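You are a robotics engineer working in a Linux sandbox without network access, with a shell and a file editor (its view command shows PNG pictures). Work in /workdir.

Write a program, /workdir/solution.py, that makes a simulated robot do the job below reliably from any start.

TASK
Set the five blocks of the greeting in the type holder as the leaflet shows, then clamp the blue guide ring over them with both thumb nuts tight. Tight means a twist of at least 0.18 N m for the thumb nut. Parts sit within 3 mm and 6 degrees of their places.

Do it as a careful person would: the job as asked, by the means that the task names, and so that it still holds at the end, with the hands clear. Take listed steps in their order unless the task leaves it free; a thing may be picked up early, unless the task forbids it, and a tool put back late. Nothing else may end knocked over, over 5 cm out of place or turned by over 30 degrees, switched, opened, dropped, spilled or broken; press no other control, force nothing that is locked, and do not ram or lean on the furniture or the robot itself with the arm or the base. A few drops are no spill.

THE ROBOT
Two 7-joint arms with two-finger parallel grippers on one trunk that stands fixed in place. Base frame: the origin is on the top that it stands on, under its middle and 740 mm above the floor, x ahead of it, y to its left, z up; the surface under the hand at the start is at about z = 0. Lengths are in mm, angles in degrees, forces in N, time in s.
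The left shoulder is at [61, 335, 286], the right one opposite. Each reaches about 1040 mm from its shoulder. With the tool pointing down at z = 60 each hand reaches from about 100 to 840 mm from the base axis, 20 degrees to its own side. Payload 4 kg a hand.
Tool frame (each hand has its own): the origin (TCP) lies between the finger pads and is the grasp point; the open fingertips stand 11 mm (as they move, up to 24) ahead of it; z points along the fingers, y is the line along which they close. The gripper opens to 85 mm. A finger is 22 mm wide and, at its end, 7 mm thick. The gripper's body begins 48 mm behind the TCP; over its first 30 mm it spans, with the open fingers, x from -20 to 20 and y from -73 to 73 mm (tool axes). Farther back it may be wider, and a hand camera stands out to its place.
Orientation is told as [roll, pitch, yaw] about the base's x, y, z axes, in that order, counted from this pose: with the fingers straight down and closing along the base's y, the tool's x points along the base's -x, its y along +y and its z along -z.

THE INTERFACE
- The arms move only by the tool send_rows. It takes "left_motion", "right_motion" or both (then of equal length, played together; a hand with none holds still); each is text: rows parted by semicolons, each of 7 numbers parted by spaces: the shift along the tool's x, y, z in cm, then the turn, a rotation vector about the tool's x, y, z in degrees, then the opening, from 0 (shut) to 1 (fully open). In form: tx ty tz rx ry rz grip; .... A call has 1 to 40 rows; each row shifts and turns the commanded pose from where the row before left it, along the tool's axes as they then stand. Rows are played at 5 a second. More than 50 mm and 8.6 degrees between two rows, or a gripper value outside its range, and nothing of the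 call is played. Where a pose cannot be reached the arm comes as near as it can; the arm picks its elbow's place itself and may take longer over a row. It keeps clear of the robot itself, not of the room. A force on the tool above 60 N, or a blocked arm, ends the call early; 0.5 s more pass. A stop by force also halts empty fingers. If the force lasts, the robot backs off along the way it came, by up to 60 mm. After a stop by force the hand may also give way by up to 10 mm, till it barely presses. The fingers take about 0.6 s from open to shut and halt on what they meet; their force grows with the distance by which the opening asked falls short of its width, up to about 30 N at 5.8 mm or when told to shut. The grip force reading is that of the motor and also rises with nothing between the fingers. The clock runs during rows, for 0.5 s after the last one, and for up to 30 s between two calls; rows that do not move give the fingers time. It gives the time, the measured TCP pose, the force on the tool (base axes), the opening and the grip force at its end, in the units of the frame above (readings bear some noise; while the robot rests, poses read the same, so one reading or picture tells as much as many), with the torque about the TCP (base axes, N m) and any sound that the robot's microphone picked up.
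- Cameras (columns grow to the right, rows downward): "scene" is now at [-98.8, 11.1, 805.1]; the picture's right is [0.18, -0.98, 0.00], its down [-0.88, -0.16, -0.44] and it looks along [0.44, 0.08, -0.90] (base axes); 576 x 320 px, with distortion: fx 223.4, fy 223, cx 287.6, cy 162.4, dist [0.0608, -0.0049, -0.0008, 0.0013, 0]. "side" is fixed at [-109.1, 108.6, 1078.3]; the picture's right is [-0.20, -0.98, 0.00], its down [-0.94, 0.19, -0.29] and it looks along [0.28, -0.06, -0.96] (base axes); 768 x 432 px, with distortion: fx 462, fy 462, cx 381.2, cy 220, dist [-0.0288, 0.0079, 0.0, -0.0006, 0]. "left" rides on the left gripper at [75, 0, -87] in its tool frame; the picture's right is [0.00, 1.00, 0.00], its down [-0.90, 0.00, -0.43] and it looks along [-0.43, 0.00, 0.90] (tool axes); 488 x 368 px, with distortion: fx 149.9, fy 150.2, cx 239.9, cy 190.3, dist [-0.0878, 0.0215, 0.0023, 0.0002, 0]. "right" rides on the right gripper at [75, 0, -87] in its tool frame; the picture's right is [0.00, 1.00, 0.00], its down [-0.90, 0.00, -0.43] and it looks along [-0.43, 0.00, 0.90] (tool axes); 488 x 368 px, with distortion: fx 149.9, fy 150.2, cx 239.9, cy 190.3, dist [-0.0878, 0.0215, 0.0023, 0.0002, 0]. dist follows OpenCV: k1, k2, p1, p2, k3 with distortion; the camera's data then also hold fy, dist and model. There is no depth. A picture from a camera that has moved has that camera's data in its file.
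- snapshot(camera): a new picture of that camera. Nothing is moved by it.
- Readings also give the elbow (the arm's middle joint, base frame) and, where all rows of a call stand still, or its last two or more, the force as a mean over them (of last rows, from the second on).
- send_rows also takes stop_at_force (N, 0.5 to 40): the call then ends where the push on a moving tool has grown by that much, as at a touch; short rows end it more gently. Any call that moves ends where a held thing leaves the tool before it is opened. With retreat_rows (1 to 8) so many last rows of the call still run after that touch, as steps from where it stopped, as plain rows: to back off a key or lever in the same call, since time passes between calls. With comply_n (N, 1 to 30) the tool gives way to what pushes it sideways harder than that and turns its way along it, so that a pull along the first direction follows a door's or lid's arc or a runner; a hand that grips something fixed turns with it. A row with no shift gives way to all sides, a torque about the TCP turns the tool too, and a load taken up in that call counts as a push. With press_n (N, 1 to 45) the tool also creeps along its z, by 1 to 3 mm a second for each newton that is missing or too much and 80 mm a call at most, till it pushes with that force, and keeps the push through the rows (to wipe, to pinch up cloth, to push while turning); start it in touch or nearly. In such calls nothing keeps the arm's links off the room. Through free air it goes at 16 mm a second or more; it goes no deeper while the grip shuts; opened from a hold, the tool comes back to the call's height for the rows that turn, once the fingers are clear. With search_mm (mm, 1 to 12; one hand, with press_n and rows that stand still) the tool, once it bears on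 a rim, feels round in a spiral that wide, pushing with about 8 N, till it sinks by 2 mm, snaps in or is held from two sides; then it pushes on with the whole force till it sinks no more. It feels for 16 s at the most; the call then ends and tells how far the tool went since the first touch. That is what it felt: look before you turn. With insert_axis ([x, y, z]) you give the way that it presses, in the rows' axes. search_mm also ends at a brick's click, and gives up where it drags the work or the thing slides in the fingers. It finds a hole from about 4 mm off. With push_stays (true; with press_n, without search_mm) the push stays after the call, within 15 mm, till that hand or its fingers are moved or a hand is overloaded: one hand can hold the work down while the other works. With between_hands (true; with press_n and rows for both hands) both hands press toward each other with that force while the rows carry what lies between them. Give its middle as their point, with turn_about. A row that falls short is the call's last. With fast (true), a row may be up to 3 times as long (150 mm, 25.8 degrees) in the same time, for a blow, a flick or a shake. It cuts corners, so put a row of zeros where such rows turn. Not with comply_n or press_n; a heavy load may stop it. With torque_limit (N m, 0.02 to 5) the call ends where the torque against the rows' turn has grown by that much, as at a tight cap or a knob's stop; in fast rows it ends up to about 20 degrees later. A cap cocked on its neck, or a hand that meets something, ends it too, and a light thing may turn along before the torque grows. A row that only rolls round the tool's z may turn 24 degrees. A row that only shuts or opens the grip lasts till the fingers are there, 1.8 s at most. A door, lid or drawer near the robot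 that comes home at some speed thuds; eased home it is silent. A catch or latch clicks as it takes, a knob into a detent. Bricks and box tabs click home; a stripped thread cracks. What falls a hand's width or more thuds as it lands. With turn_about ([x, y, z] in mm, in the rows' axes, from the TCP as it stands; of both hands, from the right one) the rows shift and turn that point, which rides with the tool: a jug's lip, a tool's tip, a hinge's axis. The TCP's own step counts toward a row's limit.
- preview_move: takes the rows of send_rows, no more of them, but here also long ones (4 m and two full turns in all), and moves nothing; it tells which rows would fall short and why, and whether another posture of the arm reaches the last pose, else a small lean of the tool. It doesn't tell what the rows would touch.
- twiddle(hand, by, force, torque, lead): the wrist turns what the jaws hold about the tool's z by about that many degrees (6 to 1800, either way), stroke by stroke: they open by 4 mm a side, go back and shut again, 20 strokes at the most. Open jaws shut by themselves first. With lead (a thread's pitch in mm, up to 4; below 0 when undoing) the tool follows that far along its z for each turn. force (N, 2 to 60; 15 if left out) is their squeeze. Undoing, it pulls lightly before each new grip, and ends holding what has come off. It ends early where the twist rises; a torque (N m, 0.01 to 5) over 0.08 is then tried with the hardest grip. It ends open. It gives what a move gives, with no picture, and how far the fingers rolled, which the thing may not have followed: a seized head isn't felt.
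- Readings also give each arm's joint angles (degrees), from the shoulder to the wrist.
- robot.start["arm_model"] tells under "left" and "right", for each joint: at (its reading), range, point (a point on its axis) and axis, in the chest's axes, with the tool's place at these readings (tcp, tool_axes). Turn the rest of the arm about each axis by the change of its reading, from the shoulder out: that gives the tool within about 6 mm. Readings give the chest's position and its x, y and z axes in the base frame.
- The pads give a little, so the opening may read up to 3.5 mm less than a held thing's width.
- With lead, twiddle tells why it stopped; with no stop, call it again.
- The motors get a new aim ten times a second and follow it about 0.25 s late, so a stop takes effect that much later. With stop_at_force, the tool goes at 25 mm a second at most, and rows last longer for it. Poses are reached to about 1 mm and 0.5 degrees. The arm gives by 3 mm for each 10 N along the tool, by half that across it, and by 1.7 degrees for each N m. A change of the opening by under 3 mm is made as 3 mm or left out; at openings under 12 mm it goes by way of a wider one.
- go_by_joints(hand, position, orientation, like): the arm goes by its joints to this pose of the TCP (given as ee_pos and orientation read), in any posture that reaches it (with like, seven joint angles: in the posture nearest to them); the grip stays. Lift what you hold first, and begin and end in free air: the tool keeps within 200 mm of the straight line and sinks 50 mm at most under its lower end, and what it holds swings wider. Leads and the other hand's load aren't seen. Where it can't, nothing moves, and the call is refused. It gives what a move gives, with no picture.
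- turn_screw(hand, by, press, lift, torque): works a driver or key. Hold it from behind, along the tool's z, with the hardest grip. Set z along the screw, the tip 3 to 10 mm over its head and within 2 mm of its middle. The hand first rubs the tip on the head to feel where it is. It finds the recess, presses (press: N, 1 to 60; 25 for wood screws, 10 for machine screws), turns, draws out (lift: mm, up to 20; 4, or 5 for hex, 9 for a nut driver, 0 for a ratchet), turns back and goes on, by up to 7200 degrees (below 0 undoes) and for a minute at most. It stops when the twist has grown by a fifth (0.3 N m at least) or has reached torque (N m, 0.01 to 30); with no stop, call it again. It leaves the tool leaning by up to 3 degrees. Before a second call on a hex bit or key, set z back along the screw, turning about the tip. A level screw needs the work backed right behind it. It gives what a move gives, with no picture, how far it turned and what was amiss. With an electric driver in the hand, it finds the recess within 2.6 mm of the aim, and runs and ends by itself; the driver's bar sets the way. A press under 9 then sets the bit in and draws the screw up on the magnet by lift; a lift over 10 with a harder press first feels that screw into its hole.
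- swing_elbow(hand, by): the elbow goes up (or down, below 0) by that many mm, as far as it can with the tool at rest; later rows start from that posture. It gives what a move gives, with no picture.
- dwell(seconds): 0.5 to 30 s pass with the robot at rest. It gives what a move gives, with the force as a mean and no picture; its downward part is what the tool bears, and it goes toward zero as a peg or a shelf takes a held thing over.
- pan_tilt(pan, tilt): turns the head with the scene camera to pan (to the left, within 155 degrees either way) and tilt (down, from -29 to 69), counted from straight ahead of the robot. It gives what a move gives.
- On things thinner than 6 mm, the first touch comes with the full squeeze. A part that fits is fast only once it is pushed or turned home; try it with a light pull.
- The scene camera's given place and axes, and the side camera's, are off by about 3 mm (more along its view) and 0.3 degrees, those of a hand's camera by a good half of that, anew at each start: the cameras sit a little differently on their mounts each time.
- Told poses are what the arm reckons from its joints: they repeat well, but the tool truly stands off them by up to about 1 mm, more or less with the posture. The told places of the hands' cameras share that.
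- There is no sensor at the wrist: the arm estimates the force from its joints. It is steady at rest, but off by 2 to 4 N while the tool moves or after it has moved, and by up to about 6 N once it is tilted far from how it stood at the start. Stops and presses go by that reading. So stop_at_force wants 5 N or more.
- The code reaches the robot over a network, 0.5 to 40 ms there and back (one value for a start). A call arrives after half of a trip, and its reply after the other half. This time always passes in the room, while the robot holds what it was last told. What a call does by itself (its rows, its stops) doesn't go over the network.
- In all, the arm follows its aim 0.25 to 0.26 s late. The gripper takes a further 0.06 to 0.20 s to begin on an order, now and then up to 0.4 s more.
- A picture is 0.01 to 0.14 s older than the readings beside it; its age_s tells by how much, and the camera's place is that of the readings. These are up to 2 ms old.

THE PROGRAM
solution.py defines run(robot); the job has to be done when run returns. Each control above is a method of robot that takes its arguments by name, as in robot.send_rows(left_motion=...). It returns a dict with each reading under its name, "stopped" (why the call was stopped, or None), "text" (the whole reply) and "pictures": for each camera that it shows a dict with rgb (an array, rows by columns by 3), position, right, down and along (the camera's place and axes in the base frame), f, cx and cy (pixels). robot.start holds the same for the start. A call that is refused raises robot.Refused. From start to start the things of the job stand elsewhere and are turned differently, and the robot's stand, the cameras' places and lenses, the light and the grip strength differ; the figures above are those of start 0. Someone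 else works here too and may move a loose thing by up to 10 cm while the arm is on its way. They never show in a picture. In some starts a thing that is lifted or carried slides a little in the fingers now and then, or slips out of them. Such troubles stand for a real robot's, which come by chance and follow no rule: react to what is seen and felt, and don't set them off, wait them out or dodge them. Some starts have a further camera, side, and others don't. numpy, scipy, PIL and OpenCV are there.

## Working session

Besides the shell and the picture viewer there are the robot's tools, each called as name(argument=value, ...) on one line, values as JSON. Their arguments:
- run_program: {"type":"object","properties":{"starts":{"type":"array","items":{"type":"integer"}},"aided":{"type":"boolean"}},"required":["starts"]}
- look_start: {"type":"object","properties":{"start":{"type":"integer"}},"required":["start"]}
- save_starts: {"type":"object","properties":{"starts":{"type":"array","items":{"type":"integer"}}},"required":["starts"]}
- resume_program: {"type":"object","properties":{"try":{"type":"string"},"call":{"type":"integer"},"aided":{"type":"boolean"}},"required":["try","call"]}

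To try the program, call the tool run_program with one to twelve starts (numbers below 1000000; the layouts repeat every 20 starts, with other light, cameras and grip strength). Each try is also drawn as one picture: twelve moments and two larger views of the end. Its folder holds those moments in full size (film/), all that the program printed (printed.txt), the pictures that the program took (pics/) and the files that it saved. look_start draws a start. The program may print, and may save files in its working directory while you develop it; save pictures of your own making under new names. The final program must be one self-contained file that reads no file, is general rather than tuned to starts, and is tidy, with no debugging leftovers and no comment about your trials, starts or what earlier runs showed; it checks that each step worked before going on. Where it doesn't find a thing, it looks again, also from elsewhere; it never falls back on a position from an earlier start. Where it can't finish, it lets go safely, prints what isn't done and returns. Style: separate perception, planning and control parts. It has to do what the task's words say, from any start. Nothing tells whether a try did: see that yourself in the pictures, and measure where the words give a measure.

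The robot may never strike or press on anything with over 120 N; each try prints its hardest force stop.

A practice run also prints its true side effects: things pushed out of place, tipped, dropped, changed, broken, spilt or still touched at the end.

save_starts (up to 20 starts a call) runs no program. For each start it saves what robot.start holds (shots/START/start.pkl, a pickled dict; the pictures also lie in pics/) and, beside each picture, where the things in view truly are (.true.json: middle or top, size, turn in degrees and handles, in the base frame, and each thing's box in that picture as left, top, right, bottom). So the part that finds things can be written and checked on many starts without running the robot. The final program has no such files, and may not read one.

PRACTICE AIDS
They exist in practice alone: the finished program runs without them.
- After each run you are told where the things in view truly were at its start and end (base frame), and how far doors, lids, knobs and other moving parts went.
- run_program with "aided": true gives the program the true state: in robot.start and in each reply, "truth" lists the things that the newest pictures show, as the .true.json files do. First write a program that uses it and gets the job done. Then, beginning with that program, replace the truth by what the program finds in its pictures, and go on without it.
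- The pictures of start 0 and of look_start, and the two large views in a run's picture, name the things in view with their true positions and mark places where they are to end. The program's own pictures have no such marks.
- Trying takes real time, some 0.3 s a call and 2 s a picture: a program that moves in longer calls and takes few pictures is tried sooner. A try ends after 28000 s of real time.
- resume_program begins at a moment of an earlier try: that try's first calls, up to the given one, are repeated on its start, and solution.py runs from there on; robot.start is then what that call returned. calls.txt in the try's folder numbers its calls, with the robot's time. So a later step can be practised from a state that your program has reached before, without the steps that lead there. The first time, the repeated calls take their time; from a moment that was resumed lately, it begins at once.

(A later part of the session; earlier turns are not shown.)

View /workdir/dev/scenes0.png

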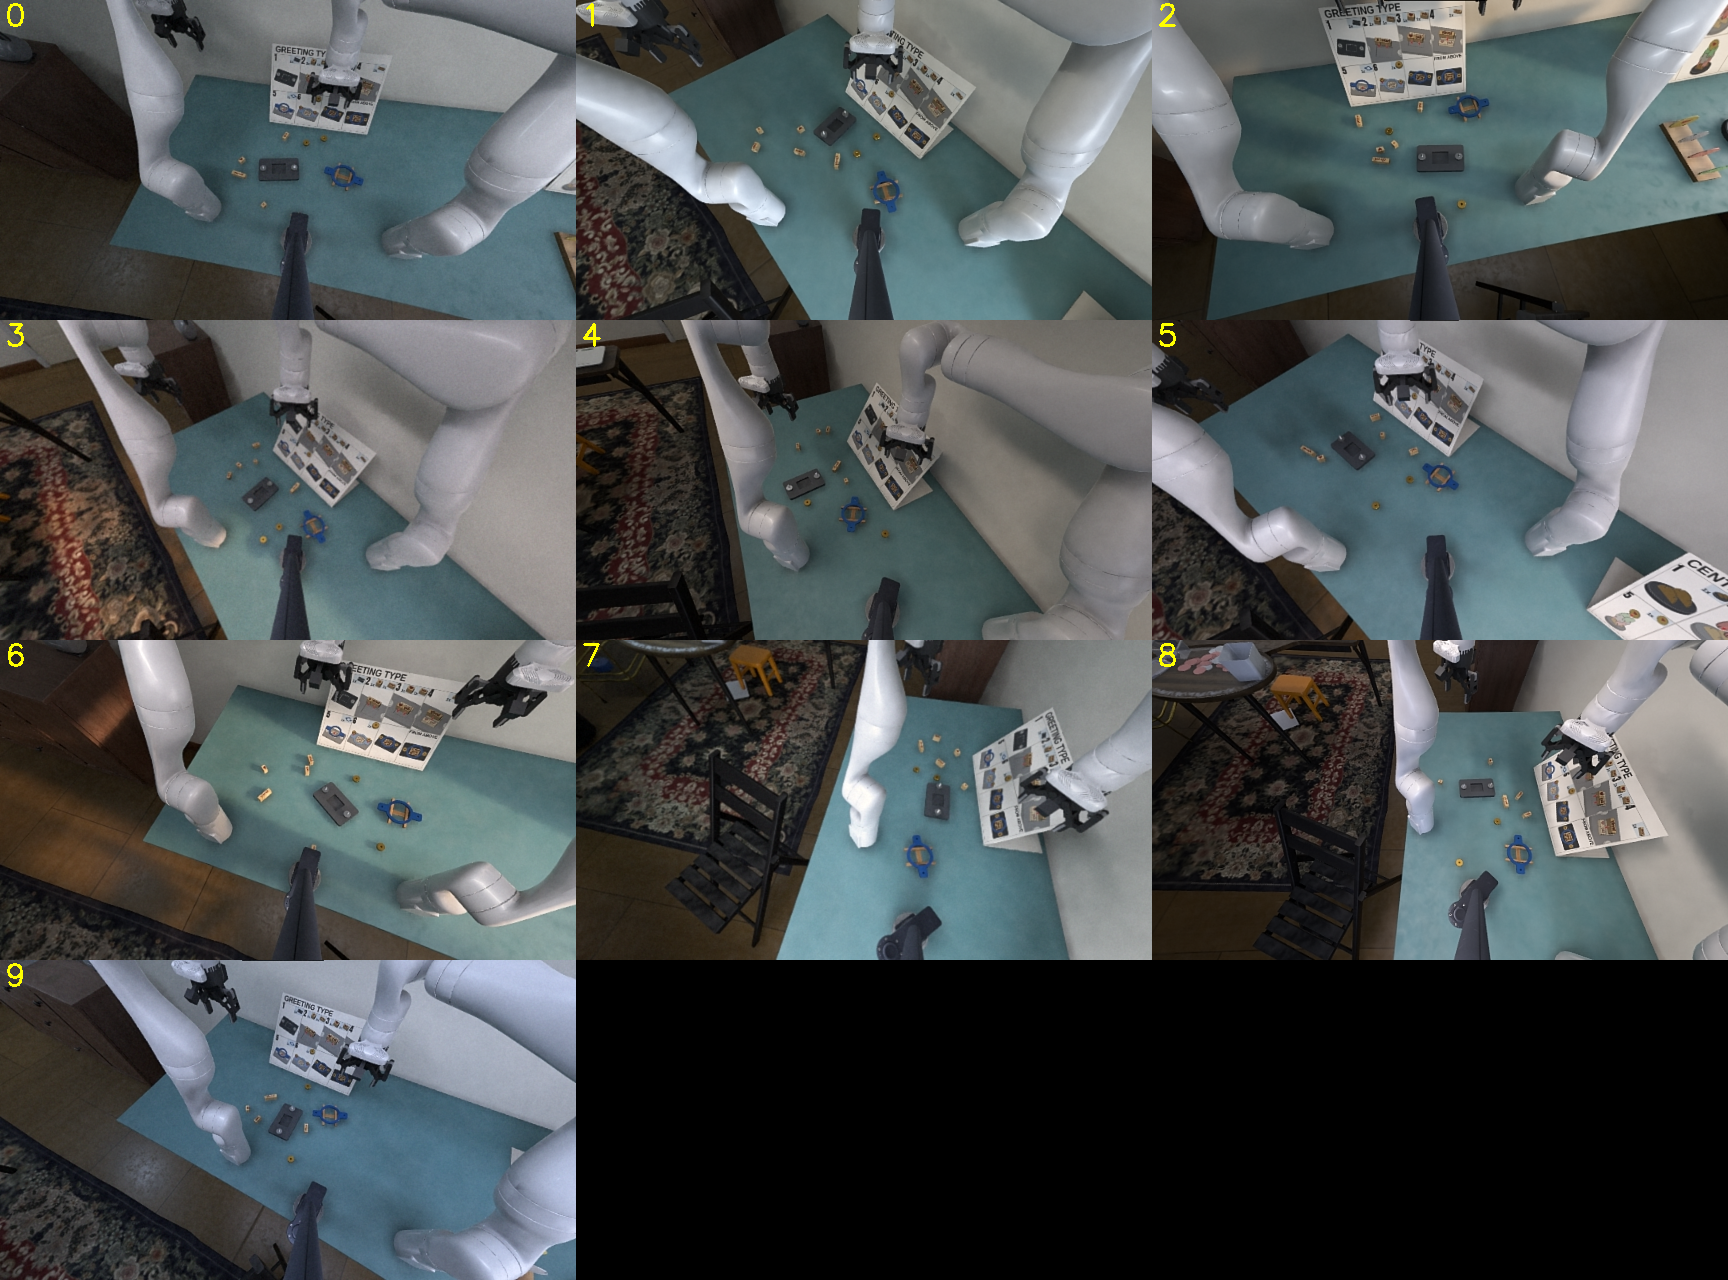

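View /workdir/dev/scenes1.png

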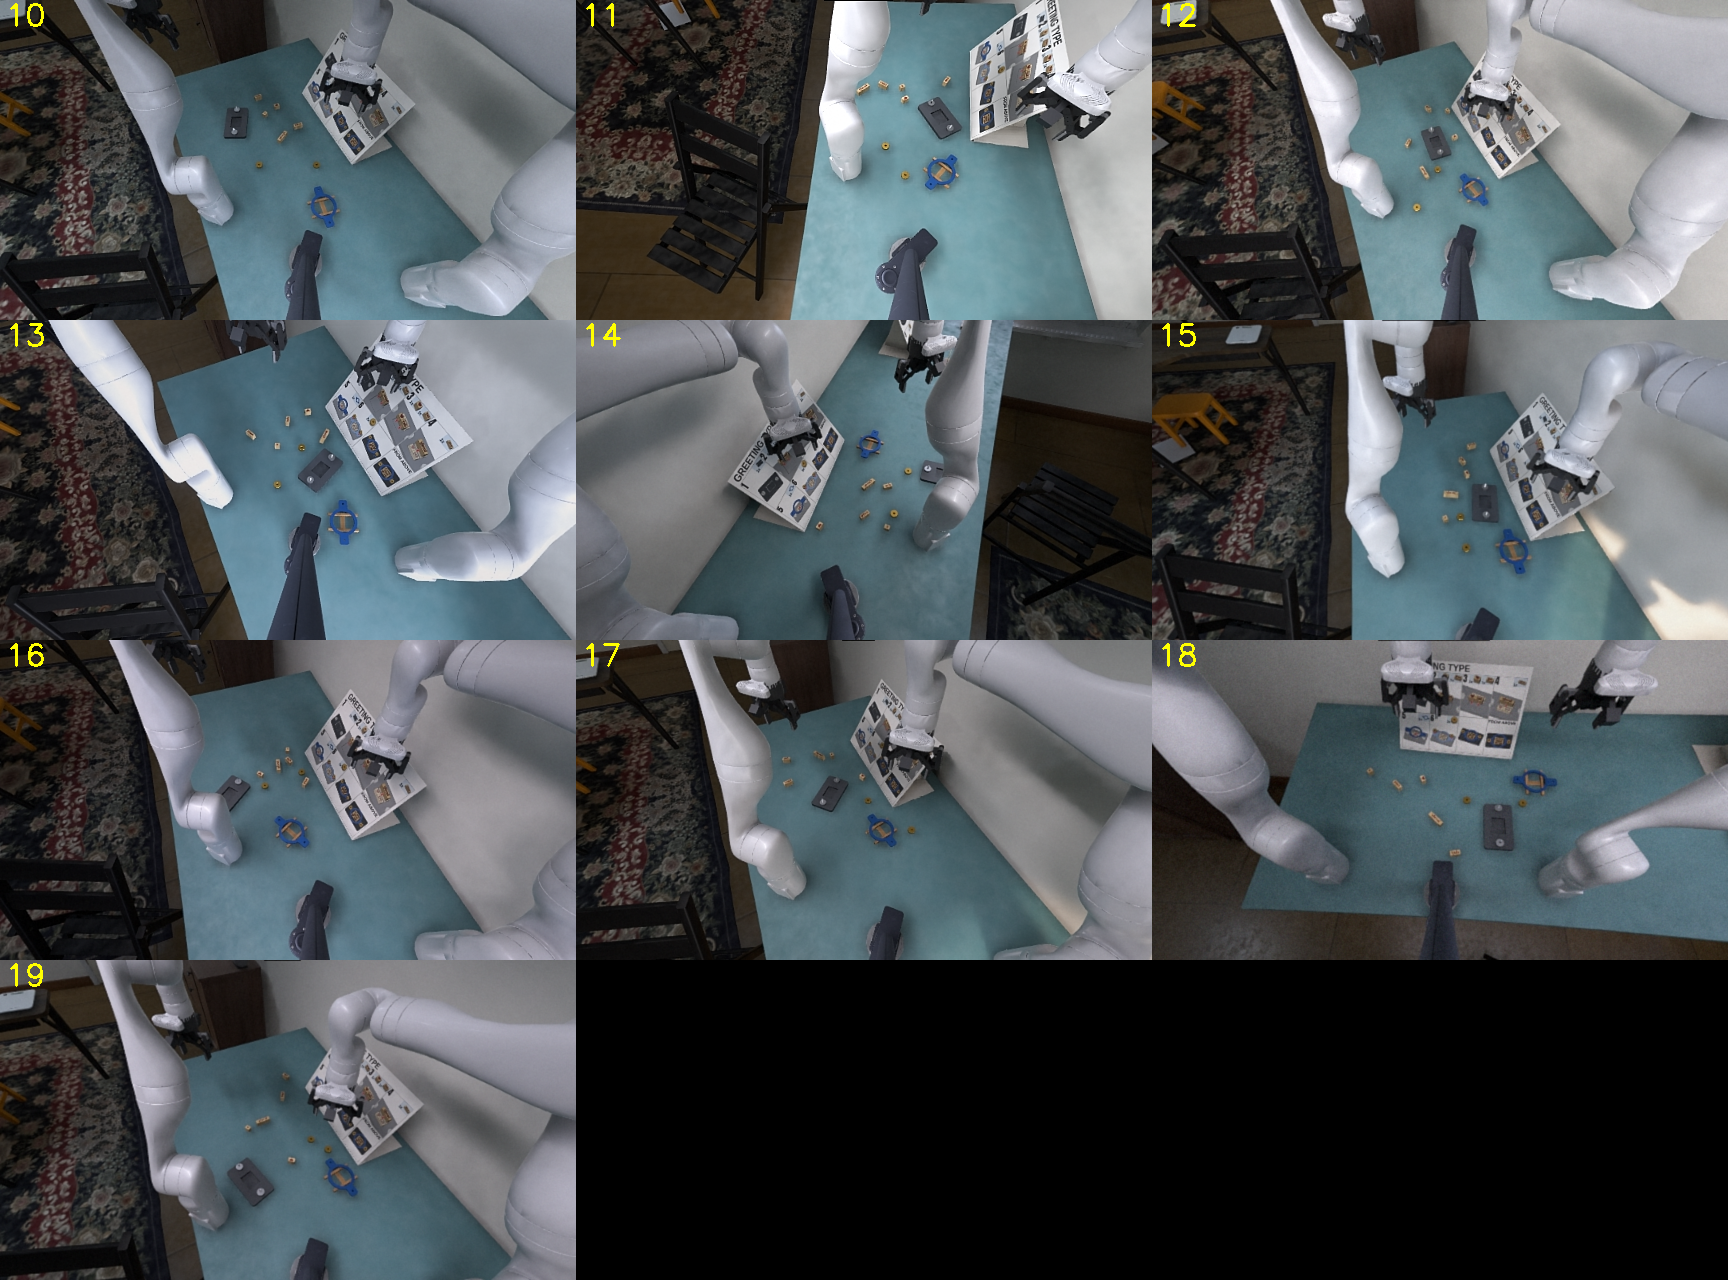

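```bash
cd /workdir; cat > dev/lib0.py <<'E'
import numpy as np, pickle, cv2
from scipy.spatial.transform import Rotation as Rot
R0 = np.diag([-1., 1., -1.])
CAM = np.array([75., 0., -87.])
def rot(rpy): return Rot.from_euler('xyz', rpy, degrees=True).as_matrix() @ R0
class Arm:
    def __init__(s, robot, side):
        s.robot, s.side, s.last = robot, side, robot.start
        s.grip = min(1.0, robot.start[side+'_grip_width']/85.)
    def pose(s):
        return np.array(s.last[s.side+'_ee_pos'], float), rot(s.last[s.side+'_orientation'])
    def rows(s, p, R, grip=None, step=40., ang=8.):
        p0, Ra = s.pose()
        if grip is not None: s.grip = grip
        rv = Rot.from_matrix(Ra.T @ R).as_rotvec()
        n = max(1, int(np.ceil(max(np.linalg.norm(p-p0)/step, np.degrees(np.linalg.norm(rv))/ang))))
        out = []
        for i in range(n):
            Ri = Ra @ Rot.from_rotvec(rv*i/n).as_matrix()
            d = Ri.T @ (p-p0)/n/10
            out.append(' '.join('%.4f' % v for v in [*d, *np.degrees(rv/n), s.grip]))
        return out
    def send(s, rows, **kw):
        for i in range(0, len(rows), 40):
            s.last = s.robot.send_rows(**{s.side+'_motion': ';'.join(rows[i:i+40])}, **kw)
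        return s.last
    def move(s, p, R, grip=None, step=40., ang=8., **kw):
        p = np.array(p, float)
        r = s.send(s.rows(p, R, grip, step, ang), **kw)
        q, Q = s.pose()
        print('move', s.side, p.round(1), 'err', (q-p).round(2), np.degrees(Rot.from_matrix(Q @ R.T).as_rotvec()).round(2), 'F', r[s.side+'_wrist_force'], 'w', r[s.side+'_grip_width'], r['stopped'], list(r['pictures']), r['t'])
        return r
    def snap(s, name):
        r = s.robot.snapshot(camera=s.side)
        d = dict(r['pictures'][s.side]); d['tcp'], d['R'] = s.pose(); d['truth'] = r.get('truth'); d['width'] = s.last[s.side+'_grip_width']
        pickle.dump(d, open(name+'.pkl', 'wb'))
        return r
def thing(r, name):
    return [t for t in r['truth'] if t['name'].startswith(name)]
E
cat dev/lib0.py > solution.py; cat >> solution.py <<'E'
def run(robot):
    print(robot.start.keys()); print(robot.start['truth'])
    a = Arm(robot, 'right')
    R = rot([0, -38, 0])
    n = np.array([0.892, 0, -0.451]); up = np.array([0.451, 0, 0.892]); o = np.array([476., -16, 0])
    r = a.move([330, -34, 283], rot([0,0,0]))
    print(r['text'])
    a.move([330, -34, 283], R)
    k = 0
    for h, ys in ((170, (150, 50, -50, -150)), (45, (-150, -50, 50, 150))):
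        for y in ys:
            P = o + up*h + np.array([0, y, 0])
            cam = P - 155*n
            a.move(cam - R @ CAM, R)
            r = a.snap('leaf%d' % k); k += 1
    print(r['text'], r.keys())
    a.move([330, 100, 200], R)
    R = rot([0,0,0])
    a.move([300, 108, 70], R); a.snap('holder0')
    a.move([300, 108, 60], rot([0,25,0])); a.snap('holder1')
    a.move([300, 108, 100], R)
    a.move([310, -141, 60], R); a.snap('ring0')
    a.move([310, -141, 100], R)
    for nm, p in (('lovely', (202, 253)), ('heart', (263, 259)), ('day', (405, 109)), ('a', (102, 133)), ('nut', (391, 19))):
        a.move([p[0]+20, p[1], 90], R)
        a.move([p[0]+30, p[1], 45], R); a.snap(nm)
        a.move([p[0]+20, p[1], 90], R)
E
```

```text
(no output)
```

run_program(starts=[0], aided=true)

```text
start 0: the program ran to its end; ended at 46 s after 47 calls; force stops 0; side effects: none; picture: runs/003_start0/film.png
truly, at the start (base frame, mm): type holder middle [253.0, 108.0, 22.0], turned -79.0 degrees; have type block middle [85.0, 12.0, 12.0], turned 116.0 degrees; shortest type block middle [102.0, 133.0, 12.0], turned 146.0 degrees; day type block middle [405.0, 109.0, 12.0], turned 158.0 degrees; heart type block middle [263.0, 259.0, 12.0], turned -33.0 degrees; lovely type block middle [202.0, 253.0, 12.0], turned -97.0 degrees; guide ring middle [267.0, -141.0, 15.0], turned -101.0 degrees; thumb nut middle [391.0, 19.0, 8.0], turned -101.0 degrees; thumb nut middle [425.0, -51.0, 8.0], turned -15.0 degrees; leaflet middle [572.0, -16.0, 133.0], turned -89.0 degrees; ring rest middle [267.0, -141.0, 6.0], turned -101.0 degrees
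truly, at the end (base frame, mm): type holder middle [253.0, 108.0, 22.0], turned -79.0 degrees; have type block middle [85.0, 12.0, 12.0], turned 116.0 degrees; shortest type block middle [102.0, 133.0, 12.0], turned 146.0 degrees; day type block middle [405.0, 109.0, 12.0], turned 158.0 degrees; heart type block middle [263.0, 259.0, 12.0], turned -33.0 degrees; lovely type block middle [202.0, 253.0, 12.0], turned -97.0 degrees; guide ring middle [267.0, -141.0, 15.0], turned -101.0 degrees; thumb nut middle [391.0, 19.0, 8.0], turned -101.0 degrees; thumb nut middle [425.0, -51.0, 8.0], turned -15.0 degrees; leaflet middle [572.0, -16.0, 133.0], turned -89.0 degrees; ring rest middle [267.0, -141.0, 6.0], turned -101.0 degrees
right [470.7  34.   87.7] err [ 0.8  -1.9   1.44] [ 0.31 -0.2  -0.15] F [-1.9, -1.0, -1.2] w 85.3 None [] 14.0
move right [470.7 134.   87.7] err [-0.7   1.2   0.54] [0.24 0.3  0.28] F [0.4, -0.5, -1.4] w 85.3 None [] 15.3
taken dict_keys(['stopped', 'text', 'taken', 'truth', 'pictures'])
move right [330. 100. 200.] err [-0.3  1.2 -1.6] [-0.24 -0.1  -0.28] F [0.8, 0.0, 0.0] w 85.3 None [] 17.6
move right [300. 108.  70.] err [-0.1  0.2  1.5] [ 0.  -0.3  0.1] F [-1.0, -0.9, -1.3] w 85.3 None [] 19.2
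move right [300. 108.  60.] err [ 0.1 -0.2 -0.1] [0.18 0.1  0.02] F [1.3, -1.4, -0.3] w 85.3 None [] 20.6
move right [300. 108. 100.] err [ 0.2 -0.7 -0.5] [-0.3  0.2 -0.2] F [-0.6, -1.1, 0.3] w 85.3 None [] 22.0
move right [ 310. -141.   60.] err [ 0.6  0.6 -0.7] [ 0.3 -0.2  0.5] F [0.1, 1.3, -0.2] w 85.3 None [] 23.9
move right [ 310. -141.  100.] err [ 0.  -0.1  0.1] [ 0.1 -0.  -0.1] F [-0.5, -0.9, -0.9] w 85.3 None [] 24.9
move right [222. 253.  90.] err [ 1.3  0.1 -1.5] [-0.3  0.2 -0.1] F [-0.2, -1.4, -0.1] w 85.3 None [] 27.9
move right [232. 253.  45.] err [ 0.   0.1 -0.3] [ 0.1 -0.2 -0.1] F [0.6, -0.3, -1.0] w 85.3 None [] 29.0
move right [222. 253.  90.] err [ 0.1 -0.5  0.9] [ 0.1 -0.2 -0.1] F [0.1, -1.1, -0.4] w 85.3 None [] 29.9
move right [283. 259.  90.] err [-0.6  0.8 -0.7] [-0.   0.5  0.1] F [-0.3, 0.0, 0.5] w 85.3 None [] 30.8
move right [293. 259.  45.] err [0.8 0.  0.5] [-0.1 -0.1 -0. ] F [-0.5, -0.4, 1.5] w 85.3 None [] 31.7
move right [283. 259.  90.] err [-0.9 -0.3 -0.9] [-0.1 -0.1 -0. ] F [0.0, -1.3, -0.9] w 85.3 None [] 32.7
move right [425. 109.  90.] err [ 1.3 -0.3  0.7] [ 0.1 -0.1  0.1] F [0.6, -0.4, -0.9] w 85.3 None [] 34.5
move right [435. 109.  45.] err [-1.   1.1 -0.1] [0.2 0.  0.1] F [2.3, 0.1, -1.0] w 85.3 None [] 35.4
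move right [425. 109.  90.] err [ 0.1 -0.3  0.2] [0.2 0.  0.1] F [1.1, -0.8, -0.8] w 85.3 None [] 36.5
move right [122. 133.  90.] err [0.2 0.3 0. ] [-0.4 -0.2 -0. ] F [0.8, -1.1, -0.4] w 85.3 None [] 38.6
move right [132. 133.  45.] err [ 0.1  0.5 -0.3] [-0.2  0.2  0. ] F [1.3, 0.8, 0.1] w 85.3 None [] 39.5
move right [122. 133.  90.] err [0.5 0.2 1.1] [ 0.2 -0.  -0.1] F [0.9, 0.4, -1.7] w 85.3 None [] 40.4
move right [411.  19.  90.] err [-1.7 -0.5 -0.2] [0.1 0.  0. ] F [1.6, -1.3, -1.2] w 85.3 None [] 43.3
move right [421.  19.  45.] err [ 0.8  0.1 -0.9] [ 0.1 -0.  -0.1] F [0.9, 0.1, -0.9] w 85.3 None [] 44.9
move right [411.  19.  90.] err [ 0.1 -0.5  0. ] [-0.3  0.1  0. ] F [1.6, -1.0, 0.2] w 85.3 None [] 46.0
```

```bash
cd /workdir; ls -R runs/003_start0 | head -80; head -c 5000 runs/003_start0/printed.txt; cat runs/003_start0/calls.txt | head
```

```text
runs/003_start0:
a.pkl
calls.txt
day.pkl
film
film.png
heart.pkl
holder0.pkl
holder1.pkl
leaf0.pkl
leaf1.pkl
leaf2.pkl
leaf3.pkl
leaf4.pkl
leaf5.pkl
leaf6.pkl
leaf7.pkl
lovely.pkl
nut.pkl
pics
printed.txt
ring0.pkl
solution.py

runs/003_start0/film:
00_0s.png
01_6s.png
02_12s.png
03_12s.png
04_18s.png
05_24s.png
06_29s.png
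07_34s.png
08_39s.png
09_39s.png
10_45s.png
11_46s.png

runs/003_start0/pics:
000_left.json
000_left.png
000_right.json
000_right.png
000_scene.json
000_scene.png
000_side.json
000_side.png
004_right.json
004_right.png
007_right.json
007_right.png
009_right.json
009_right.png
011_right.json
011_right.png
013_right.json
013_right.png
016_right.json
016_right.png
018_right.json
018_right.png
020_right.json
020_right.png
024_right.json
024_right.png
026_right.json
026_right.png
030_right.json
030_right.png
035_right.json
035_right.png
039_right.json
039_right.png
044_right.json
044_right.png
049_right.json
049_right.png
054_right.json
054_right.png
dict_keys(['stopped', 'text', 't', 'left_ee_pos', 'left_orientation', 'left_wrist_force', 'left_torque', 'left_grip_width', 'left_gripper_force', 'left_joint angles', 'left_elbow', 'right_ee_pos', 'right_orientation', 'right_wrist_force', 'right_torque', 'right_grip_width', 'right_gripper_force', 'right_joint angles', 'right_elbow', 'chest position', 'chest axes', 'head pan, tilt', 'truth', 'pictures', 'arm_model'])
[{'name': 'type holder', 'centre': [253.0, 108.0, 22.0], 'size': [156.0, 92.0, 44.0], 'yaw': -79.0, 'tilt': 0, 'foot_top_z': [0.0, 44.0]}, {'name': 'have type block', 'centre': [85.0, 12.0, 12.0], 'size': [36.0, 14.0, 23.0], 'yaw': 116.0, 'tilt': 0, 'foot_top_z': [0.0, 23.0]}, {'name': 'shortest type block', 'centre': [102.0, 133.0, 12.0], 'size': [18.0, 14.0, 23.0], 'yaw': 146.0, 'tilt': 0, 'foot_top_z': [0.0, 23.0]}, {'name': 'day type block', 'centre': [405.0, 109.0, 12.0], 'size': [31.0, 14.0, 23.0], 'yaw': 158.0, 'tilt': 0, 'foot_top_z': [0.0, 23.0]}, {'name': 'heart type block', 'centre': [263.0, 259.0, 12.0], 'size': [23.0, 14.0, 23.0], 'yaw': -33.0, 'tilt': 0, 'foot_top_z': [0.0, 23.0]}, {'name': 'lovely type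 block', 'centre': [202.0, 253.0, 12.0], 'size': [54.0, 14.0, 23.0], 'yaw': -97.0, 'tilt': 0, 'foot_top_z': [0.0, 23.0]}, {'name': 'guide ring', 'centre': [267.0, -141.0, 15.0], 'size': [148.0, 90.0, 6.0], 'yaw': -101.0, 'tilt': 0, 'foot_top_z': [12.0, 18.0]}, {'name': 'thumb nut', 'centre': [391.0, 19.0, 8.0], 'size': [26.0, 26.0, 15.0], 'yaw': -101.0, 'tilt': 0, 'foot_top_z': [0.0, 15.0]}, {'name': 'thumb nut', 'centre': [425.0, -51.0, 8.0], 'size': [26.0, 26.0, 15.0], 'yaw': -15.0, 'tilt': 0, 'foot_top_z': [0.0, 15.0]}, {'name': 'leaflet', 'centre': [572.0, -16.0, 133.0], 'size': [420.0, 193.0, 265.0], 'yaw': -89.0, 'tilt': 0, 'foot_top_z': [0.0, 265.0]}, {'name': 'ring rest', 'centre': [267.0, -141.0, 6.0], 'size': [60.0, 100.0, 12.0], 'yaw': -101.0, 'tilt': 0, 'foot_top_z': [0.0, 12.0]}]
move right [330. -34. 283.] err [ 0.  -0.3  0.3] [ 0.1 -0.2  0. ] F [2.2, -0.7, -0.7] w 85.3 None [] 1.0
t: 1.0
left_ee_pos: [525.9, 464.9, 289.3]
left_orientation: [0.0, 0.0, 0.0]
left_wrist_force: [0.3, 0.1, 0.3]
left_torque: [-0.03, 0.04, -0.01]
left_grip_width: 85.3
left_gripper_force: 0.1
left_joint angles: [14.3, 30.6, 51.8, 78.7, -23.8, 82.0, -143.1]
left_elbow: [273.9, 284.1, 644.9]
right_ee_pos: [330.0, -34.3, 283.3]
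right_orientation: [0.1, -0.2, 0.0]
right_wrist_force: [2.2, -0.7, -0.7]
right_torque: [0.08, 0.24, -0.07]
right_grip_width: 85.3
right_gripper_force: 0.0
right_joint angles: [41.1, 14.4, -8.1, 94.5, 2.2, 71.1, 130.3]
right_elbow: [141.9, -265.7, 694.0]
right joints allow a turn about the tool's z of: [360.0, -50.0]
chest position: [0.0, -0.1, 285.9]
chest axes: [[1.0, 0.0, 0.0], [0.0, 1.0, 0.0], [0.0, 0.0, 1.0]]
head pan, tilt: [10.2, 63.8]
move right [330. -34. 283.] err [-0.2  1.1 -0.1] [-0.16  0.   -0.12] F [0.4, 0.7, -1.4] w 85.3 None [] 2.7
move right [527.1 134.  199.2] err [-0.17  0.5  -1.16] [0.08 0.2  0.16] F [1.0, -0.1, -1.4] w 85.3 None [] 4.8
move right [527.1  34.  199.2] err [-0.57 -0.4   0.44] [0.24 0.2  0.28] F [-0.6, 0.7, -0.8] w 85.3 None [] 6.0
move right [527.1 -66.  199.2] err [-0.77 -0.4  -0.46] [ 0.08 -0.3  -0.24] F [-0.2, 0.5, -1.7] w 85.3 None [] 7.2
move right [ 527.1 -166.   199.2] err [-0.07  0.1   1.14] [-0.16 -0.    0.08] F [0.3, -0.4, -1.4] w 85.3 None [] 8.3
move right [ 470.7 -166.    87.7] err [-0.1  -0.1  -0.36] [-0.24  0.1  -0.08] F [0.3, -0.5, -0.1] w 85.3 None [] 10.9
move right [470.7 -66.   87.7] err [ 0.3   1.   -0.26] [-0.32  0.1  -0.05] F [-0.5, -0.5, -1.3] w 85.3 None [] 12.1
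move right [470.7  34.   87.7] err [ 0.8  -1.9   1.44] [ 0.31 -0.2  -0.15] F [-1.9, -1.0, -1.2] w 85.3 None [] 14.0
move right [470.7 134.   87.7] err [-0.7   1.2   0.54] [0.24 0.3  0.28] F [0.4, -0.5, -1.4] w 85.3 None [] 15.3
taken dict_keys(['stopped', 'text', 'taken', 'truth', 'pictures'])
move right [330. 100. 200.] err [-0.3  1.2 -1.6] [-0.24 -0.1  -0.28] F [0.8, 0.0, 0.0] w 85.3 None [] 17.6
move right [300. 108.  70.] err [-0.1  0.2  1.5] [ 0.  -0.3  0.1] F [-1.0, -0.9, -1.3] w 85.3 None [] 19.2
move right [300. 108.  60.] err [ 0.1 -0.2 -0.1] [0.18 0.1  0.02] F [1.3, -1.4, -0.3] w 85.3 None [] 20.6
move right [300. 108. 100.] err [ 0.2 -0.7 -0.5] [-0.3  0.2 -0.2] F [-0.6, -1.1, 0.3] w 85.3 None [] 22.0
move right [ 310. -141.   60.] err [ 0.6  0.6 -0.7] [ 0.3 -0.2  0.5] F [0.1, 1.3, -0.2] w 85.3 None [] 23.9
move right [ 310. -141.  100.] err [ 0.  -0.1  0.1] [ 0.1 -0.  -0.1] F [-0.5, -0.9, -0.9] w 85.3 None [] 24.9
move right [222. 253.  90.] err [ 1.3  0.1 -1.5] [-0.3  0.2 -0.1] F [-0.2, -1.4, -0.1] w 85.3 None [] 27.9
move right [232. 253.  45.] err [ 0.   0.1 -0.3] [ 0.1 -0.2 -0.1] F [0.6, -0.3, -1.0] w 85.3 None [] 29.0
move right [222. 253.  90.] err [ 0.1 -0.5  0.9] [ 0.1 -0.2 -0.1] F [0.1, -1.1, -0.4] w 85.3 None [] 29.9
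move right [283. 259.  90.] err [-0.6  0.8 -0.7] [-0.   0.5  0.1] F [-0.3, 0.0, 0.5] w 85.3 None [] 30.8
move right [293. 1 1.0 s send_rows
2 2.7 s send_rows
3 4.8 s send_rows
4 4.8 s snapshot
5 6.0 s send_rows
6 6.0 s snapshot
7 7.2 s send_rows
8 7.2 s snapshot
9 8.3 s send_rows
10 8.3 s snapshot
```

View /workdir/runs/003_start0/film.png

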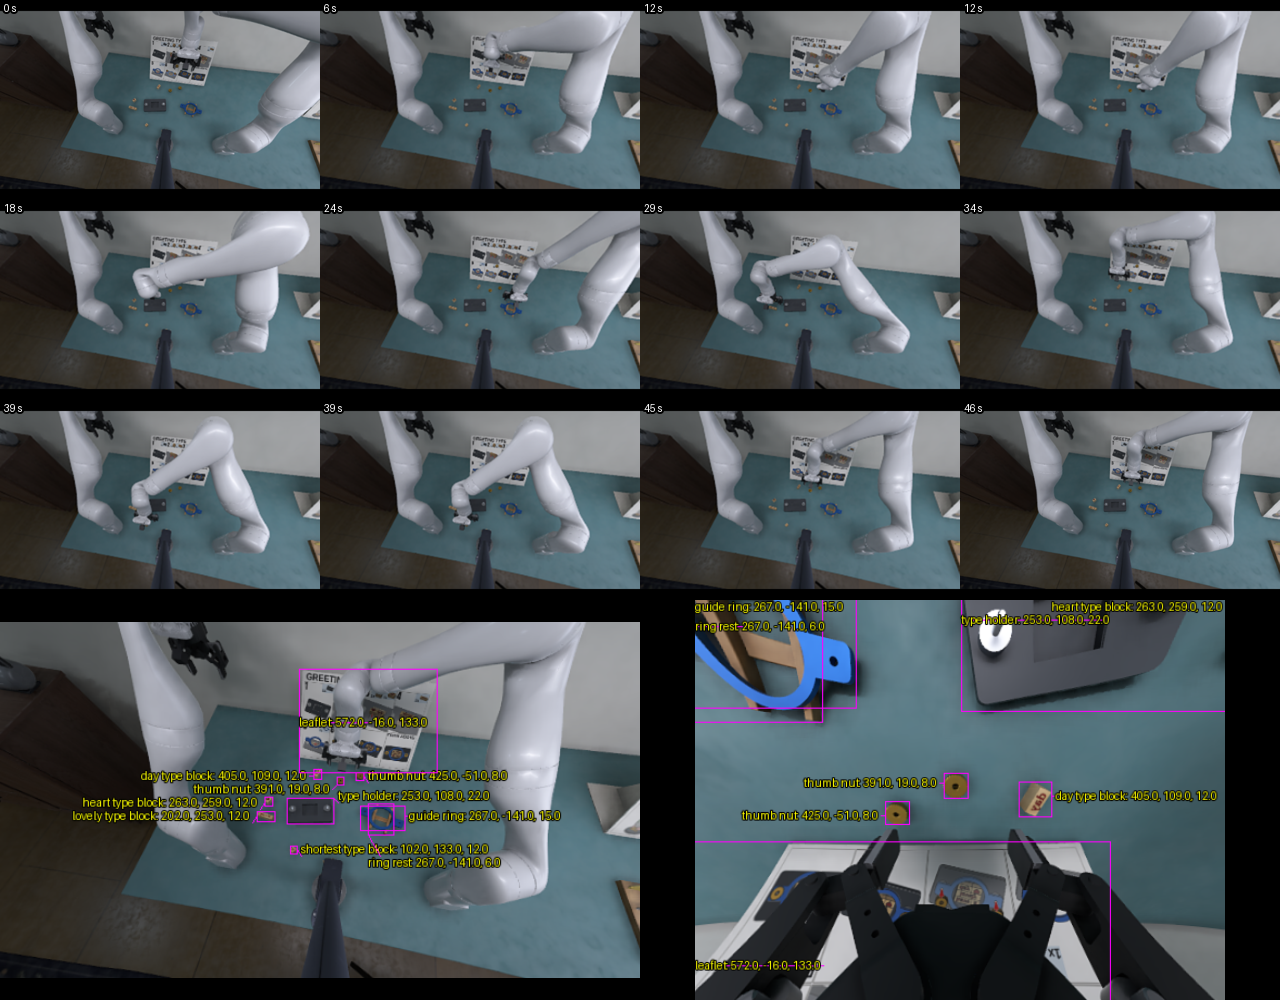

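```bash
cd /workdir; python3 -c "
import pickle,numpy as np,cv2
ims=[]
for k in [0,1,2,3,7,6,5,4]:
    d=pickle.load(open(f'runs/003_start0/leaf{k}.pkl','rb'))
    im=d['rgb'][::-1,::-1,::-1]
    ims.append(cv2.resize(im[90:290,150:350],None,fx=2.4,fy=2.4,interpolation=cv2.INTER_CUBIC))
cv2.imwrite('dev/v.png',np.vstack([np.hstack(ims[:4]),np.hstack(ims[4:])]))
d=pickle.load(open(f'runs/003_start0/leaf1.pkl','rb'))
cv2.imwrite('dev/v2.png',cv2.resize(d['rgb'][::-1,::-1,::-1],None,fx=3,fy=3,interpolation=cv2.INTER_CUBIC))
"
```

```text
(no output)
```

View /workdir/dev/v.png

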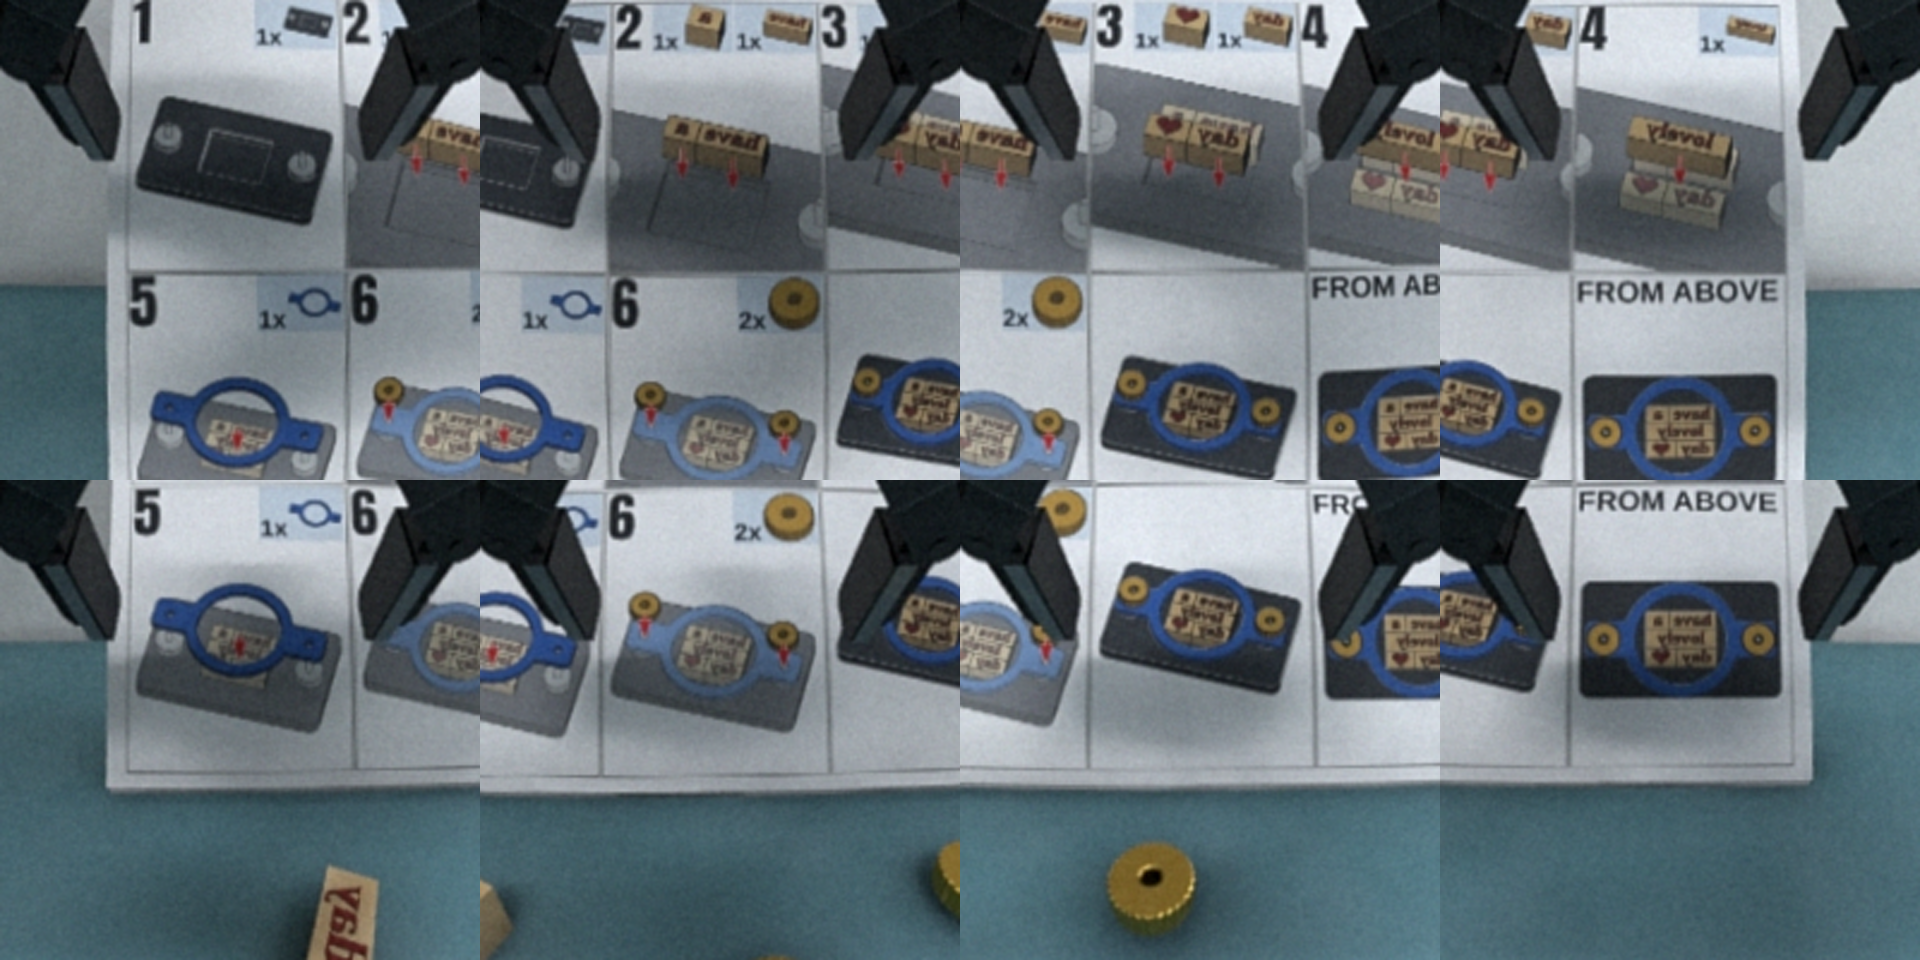

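View /workdir/dev/v2.png

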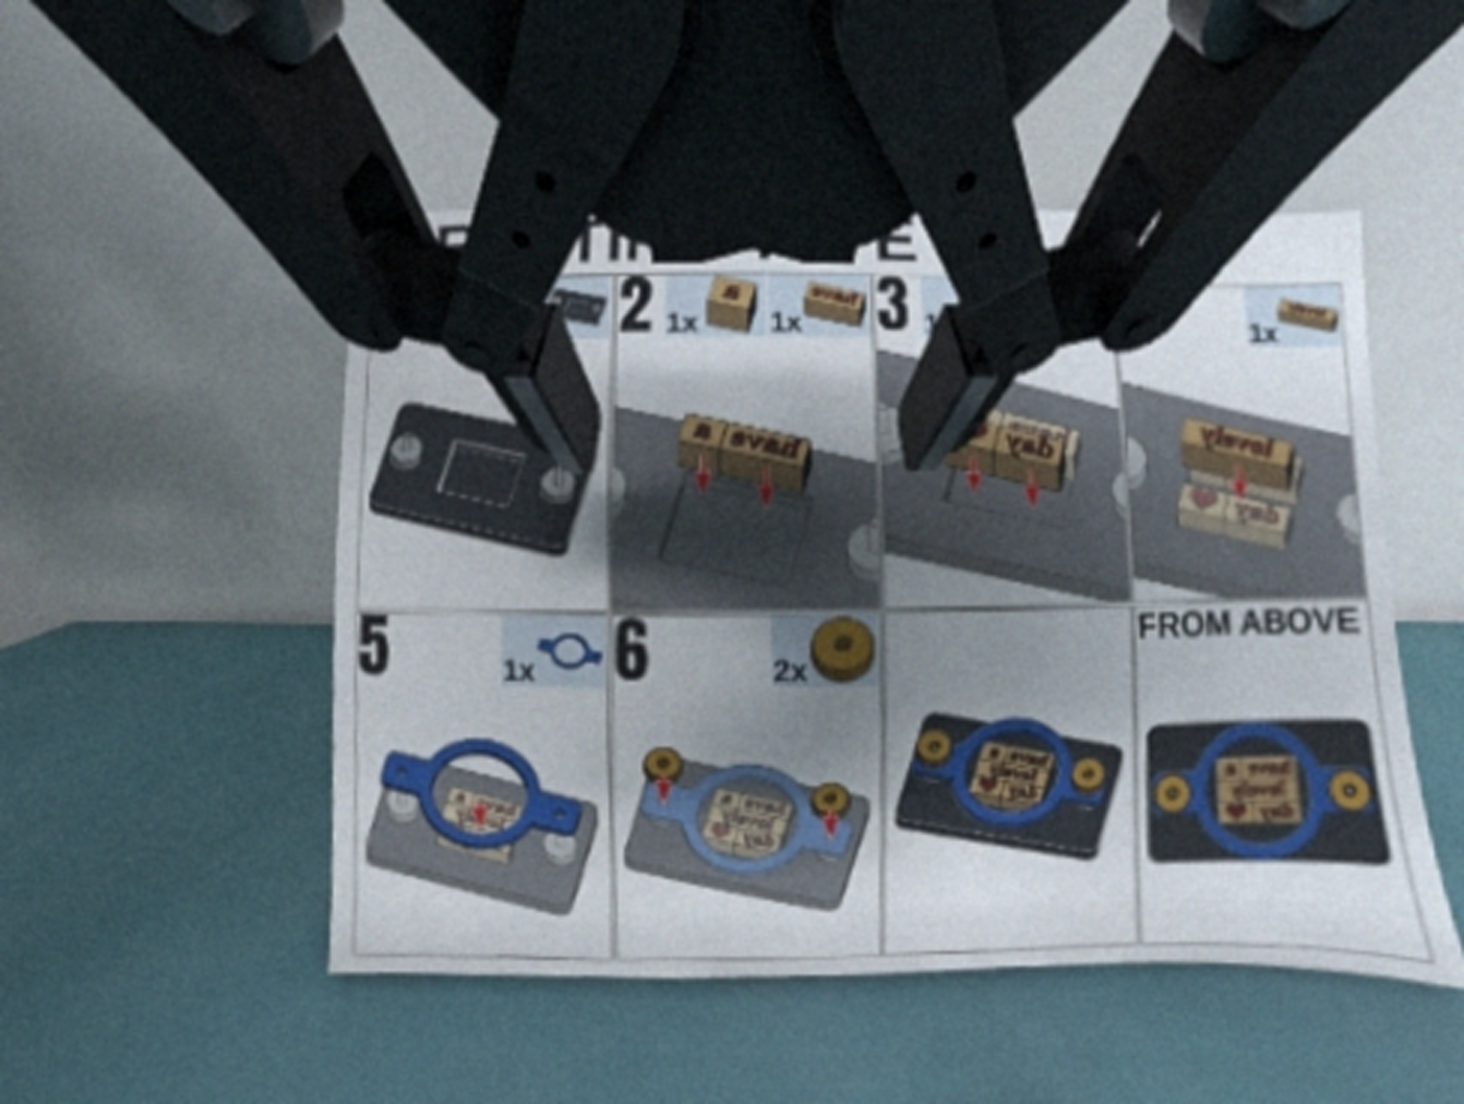

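```bash
cd /workdir; python3 -c "
import pickle,numpy as np,cv2
def L(n): return pickle.load(open(f'runs/003_start0/{n}.pkl','rb'))['rgb'][:,:,::-1]
up=lambda im,f: cv2.resize(im,None,fx=f,fy=f,interpolation=cv2.INTER_CUBIC)
cv2.imwrite('dev/v.png',np.vstack([np.hstack([up(L('holder0')[40:260,100:380],3),up(L('holder1')[40:260,100:380],3)]),np.hstack([up(L('ring0')[40:260,100:380],3),up(L('lovely')[40:260,100:380],3)])]))
cv2.imwrite('dev/v2.png',np.hstack([up(L(n)[120:220,200:280],5) for n in ['heart','day','a','nut']]))
"
```

```text
(no output)
```

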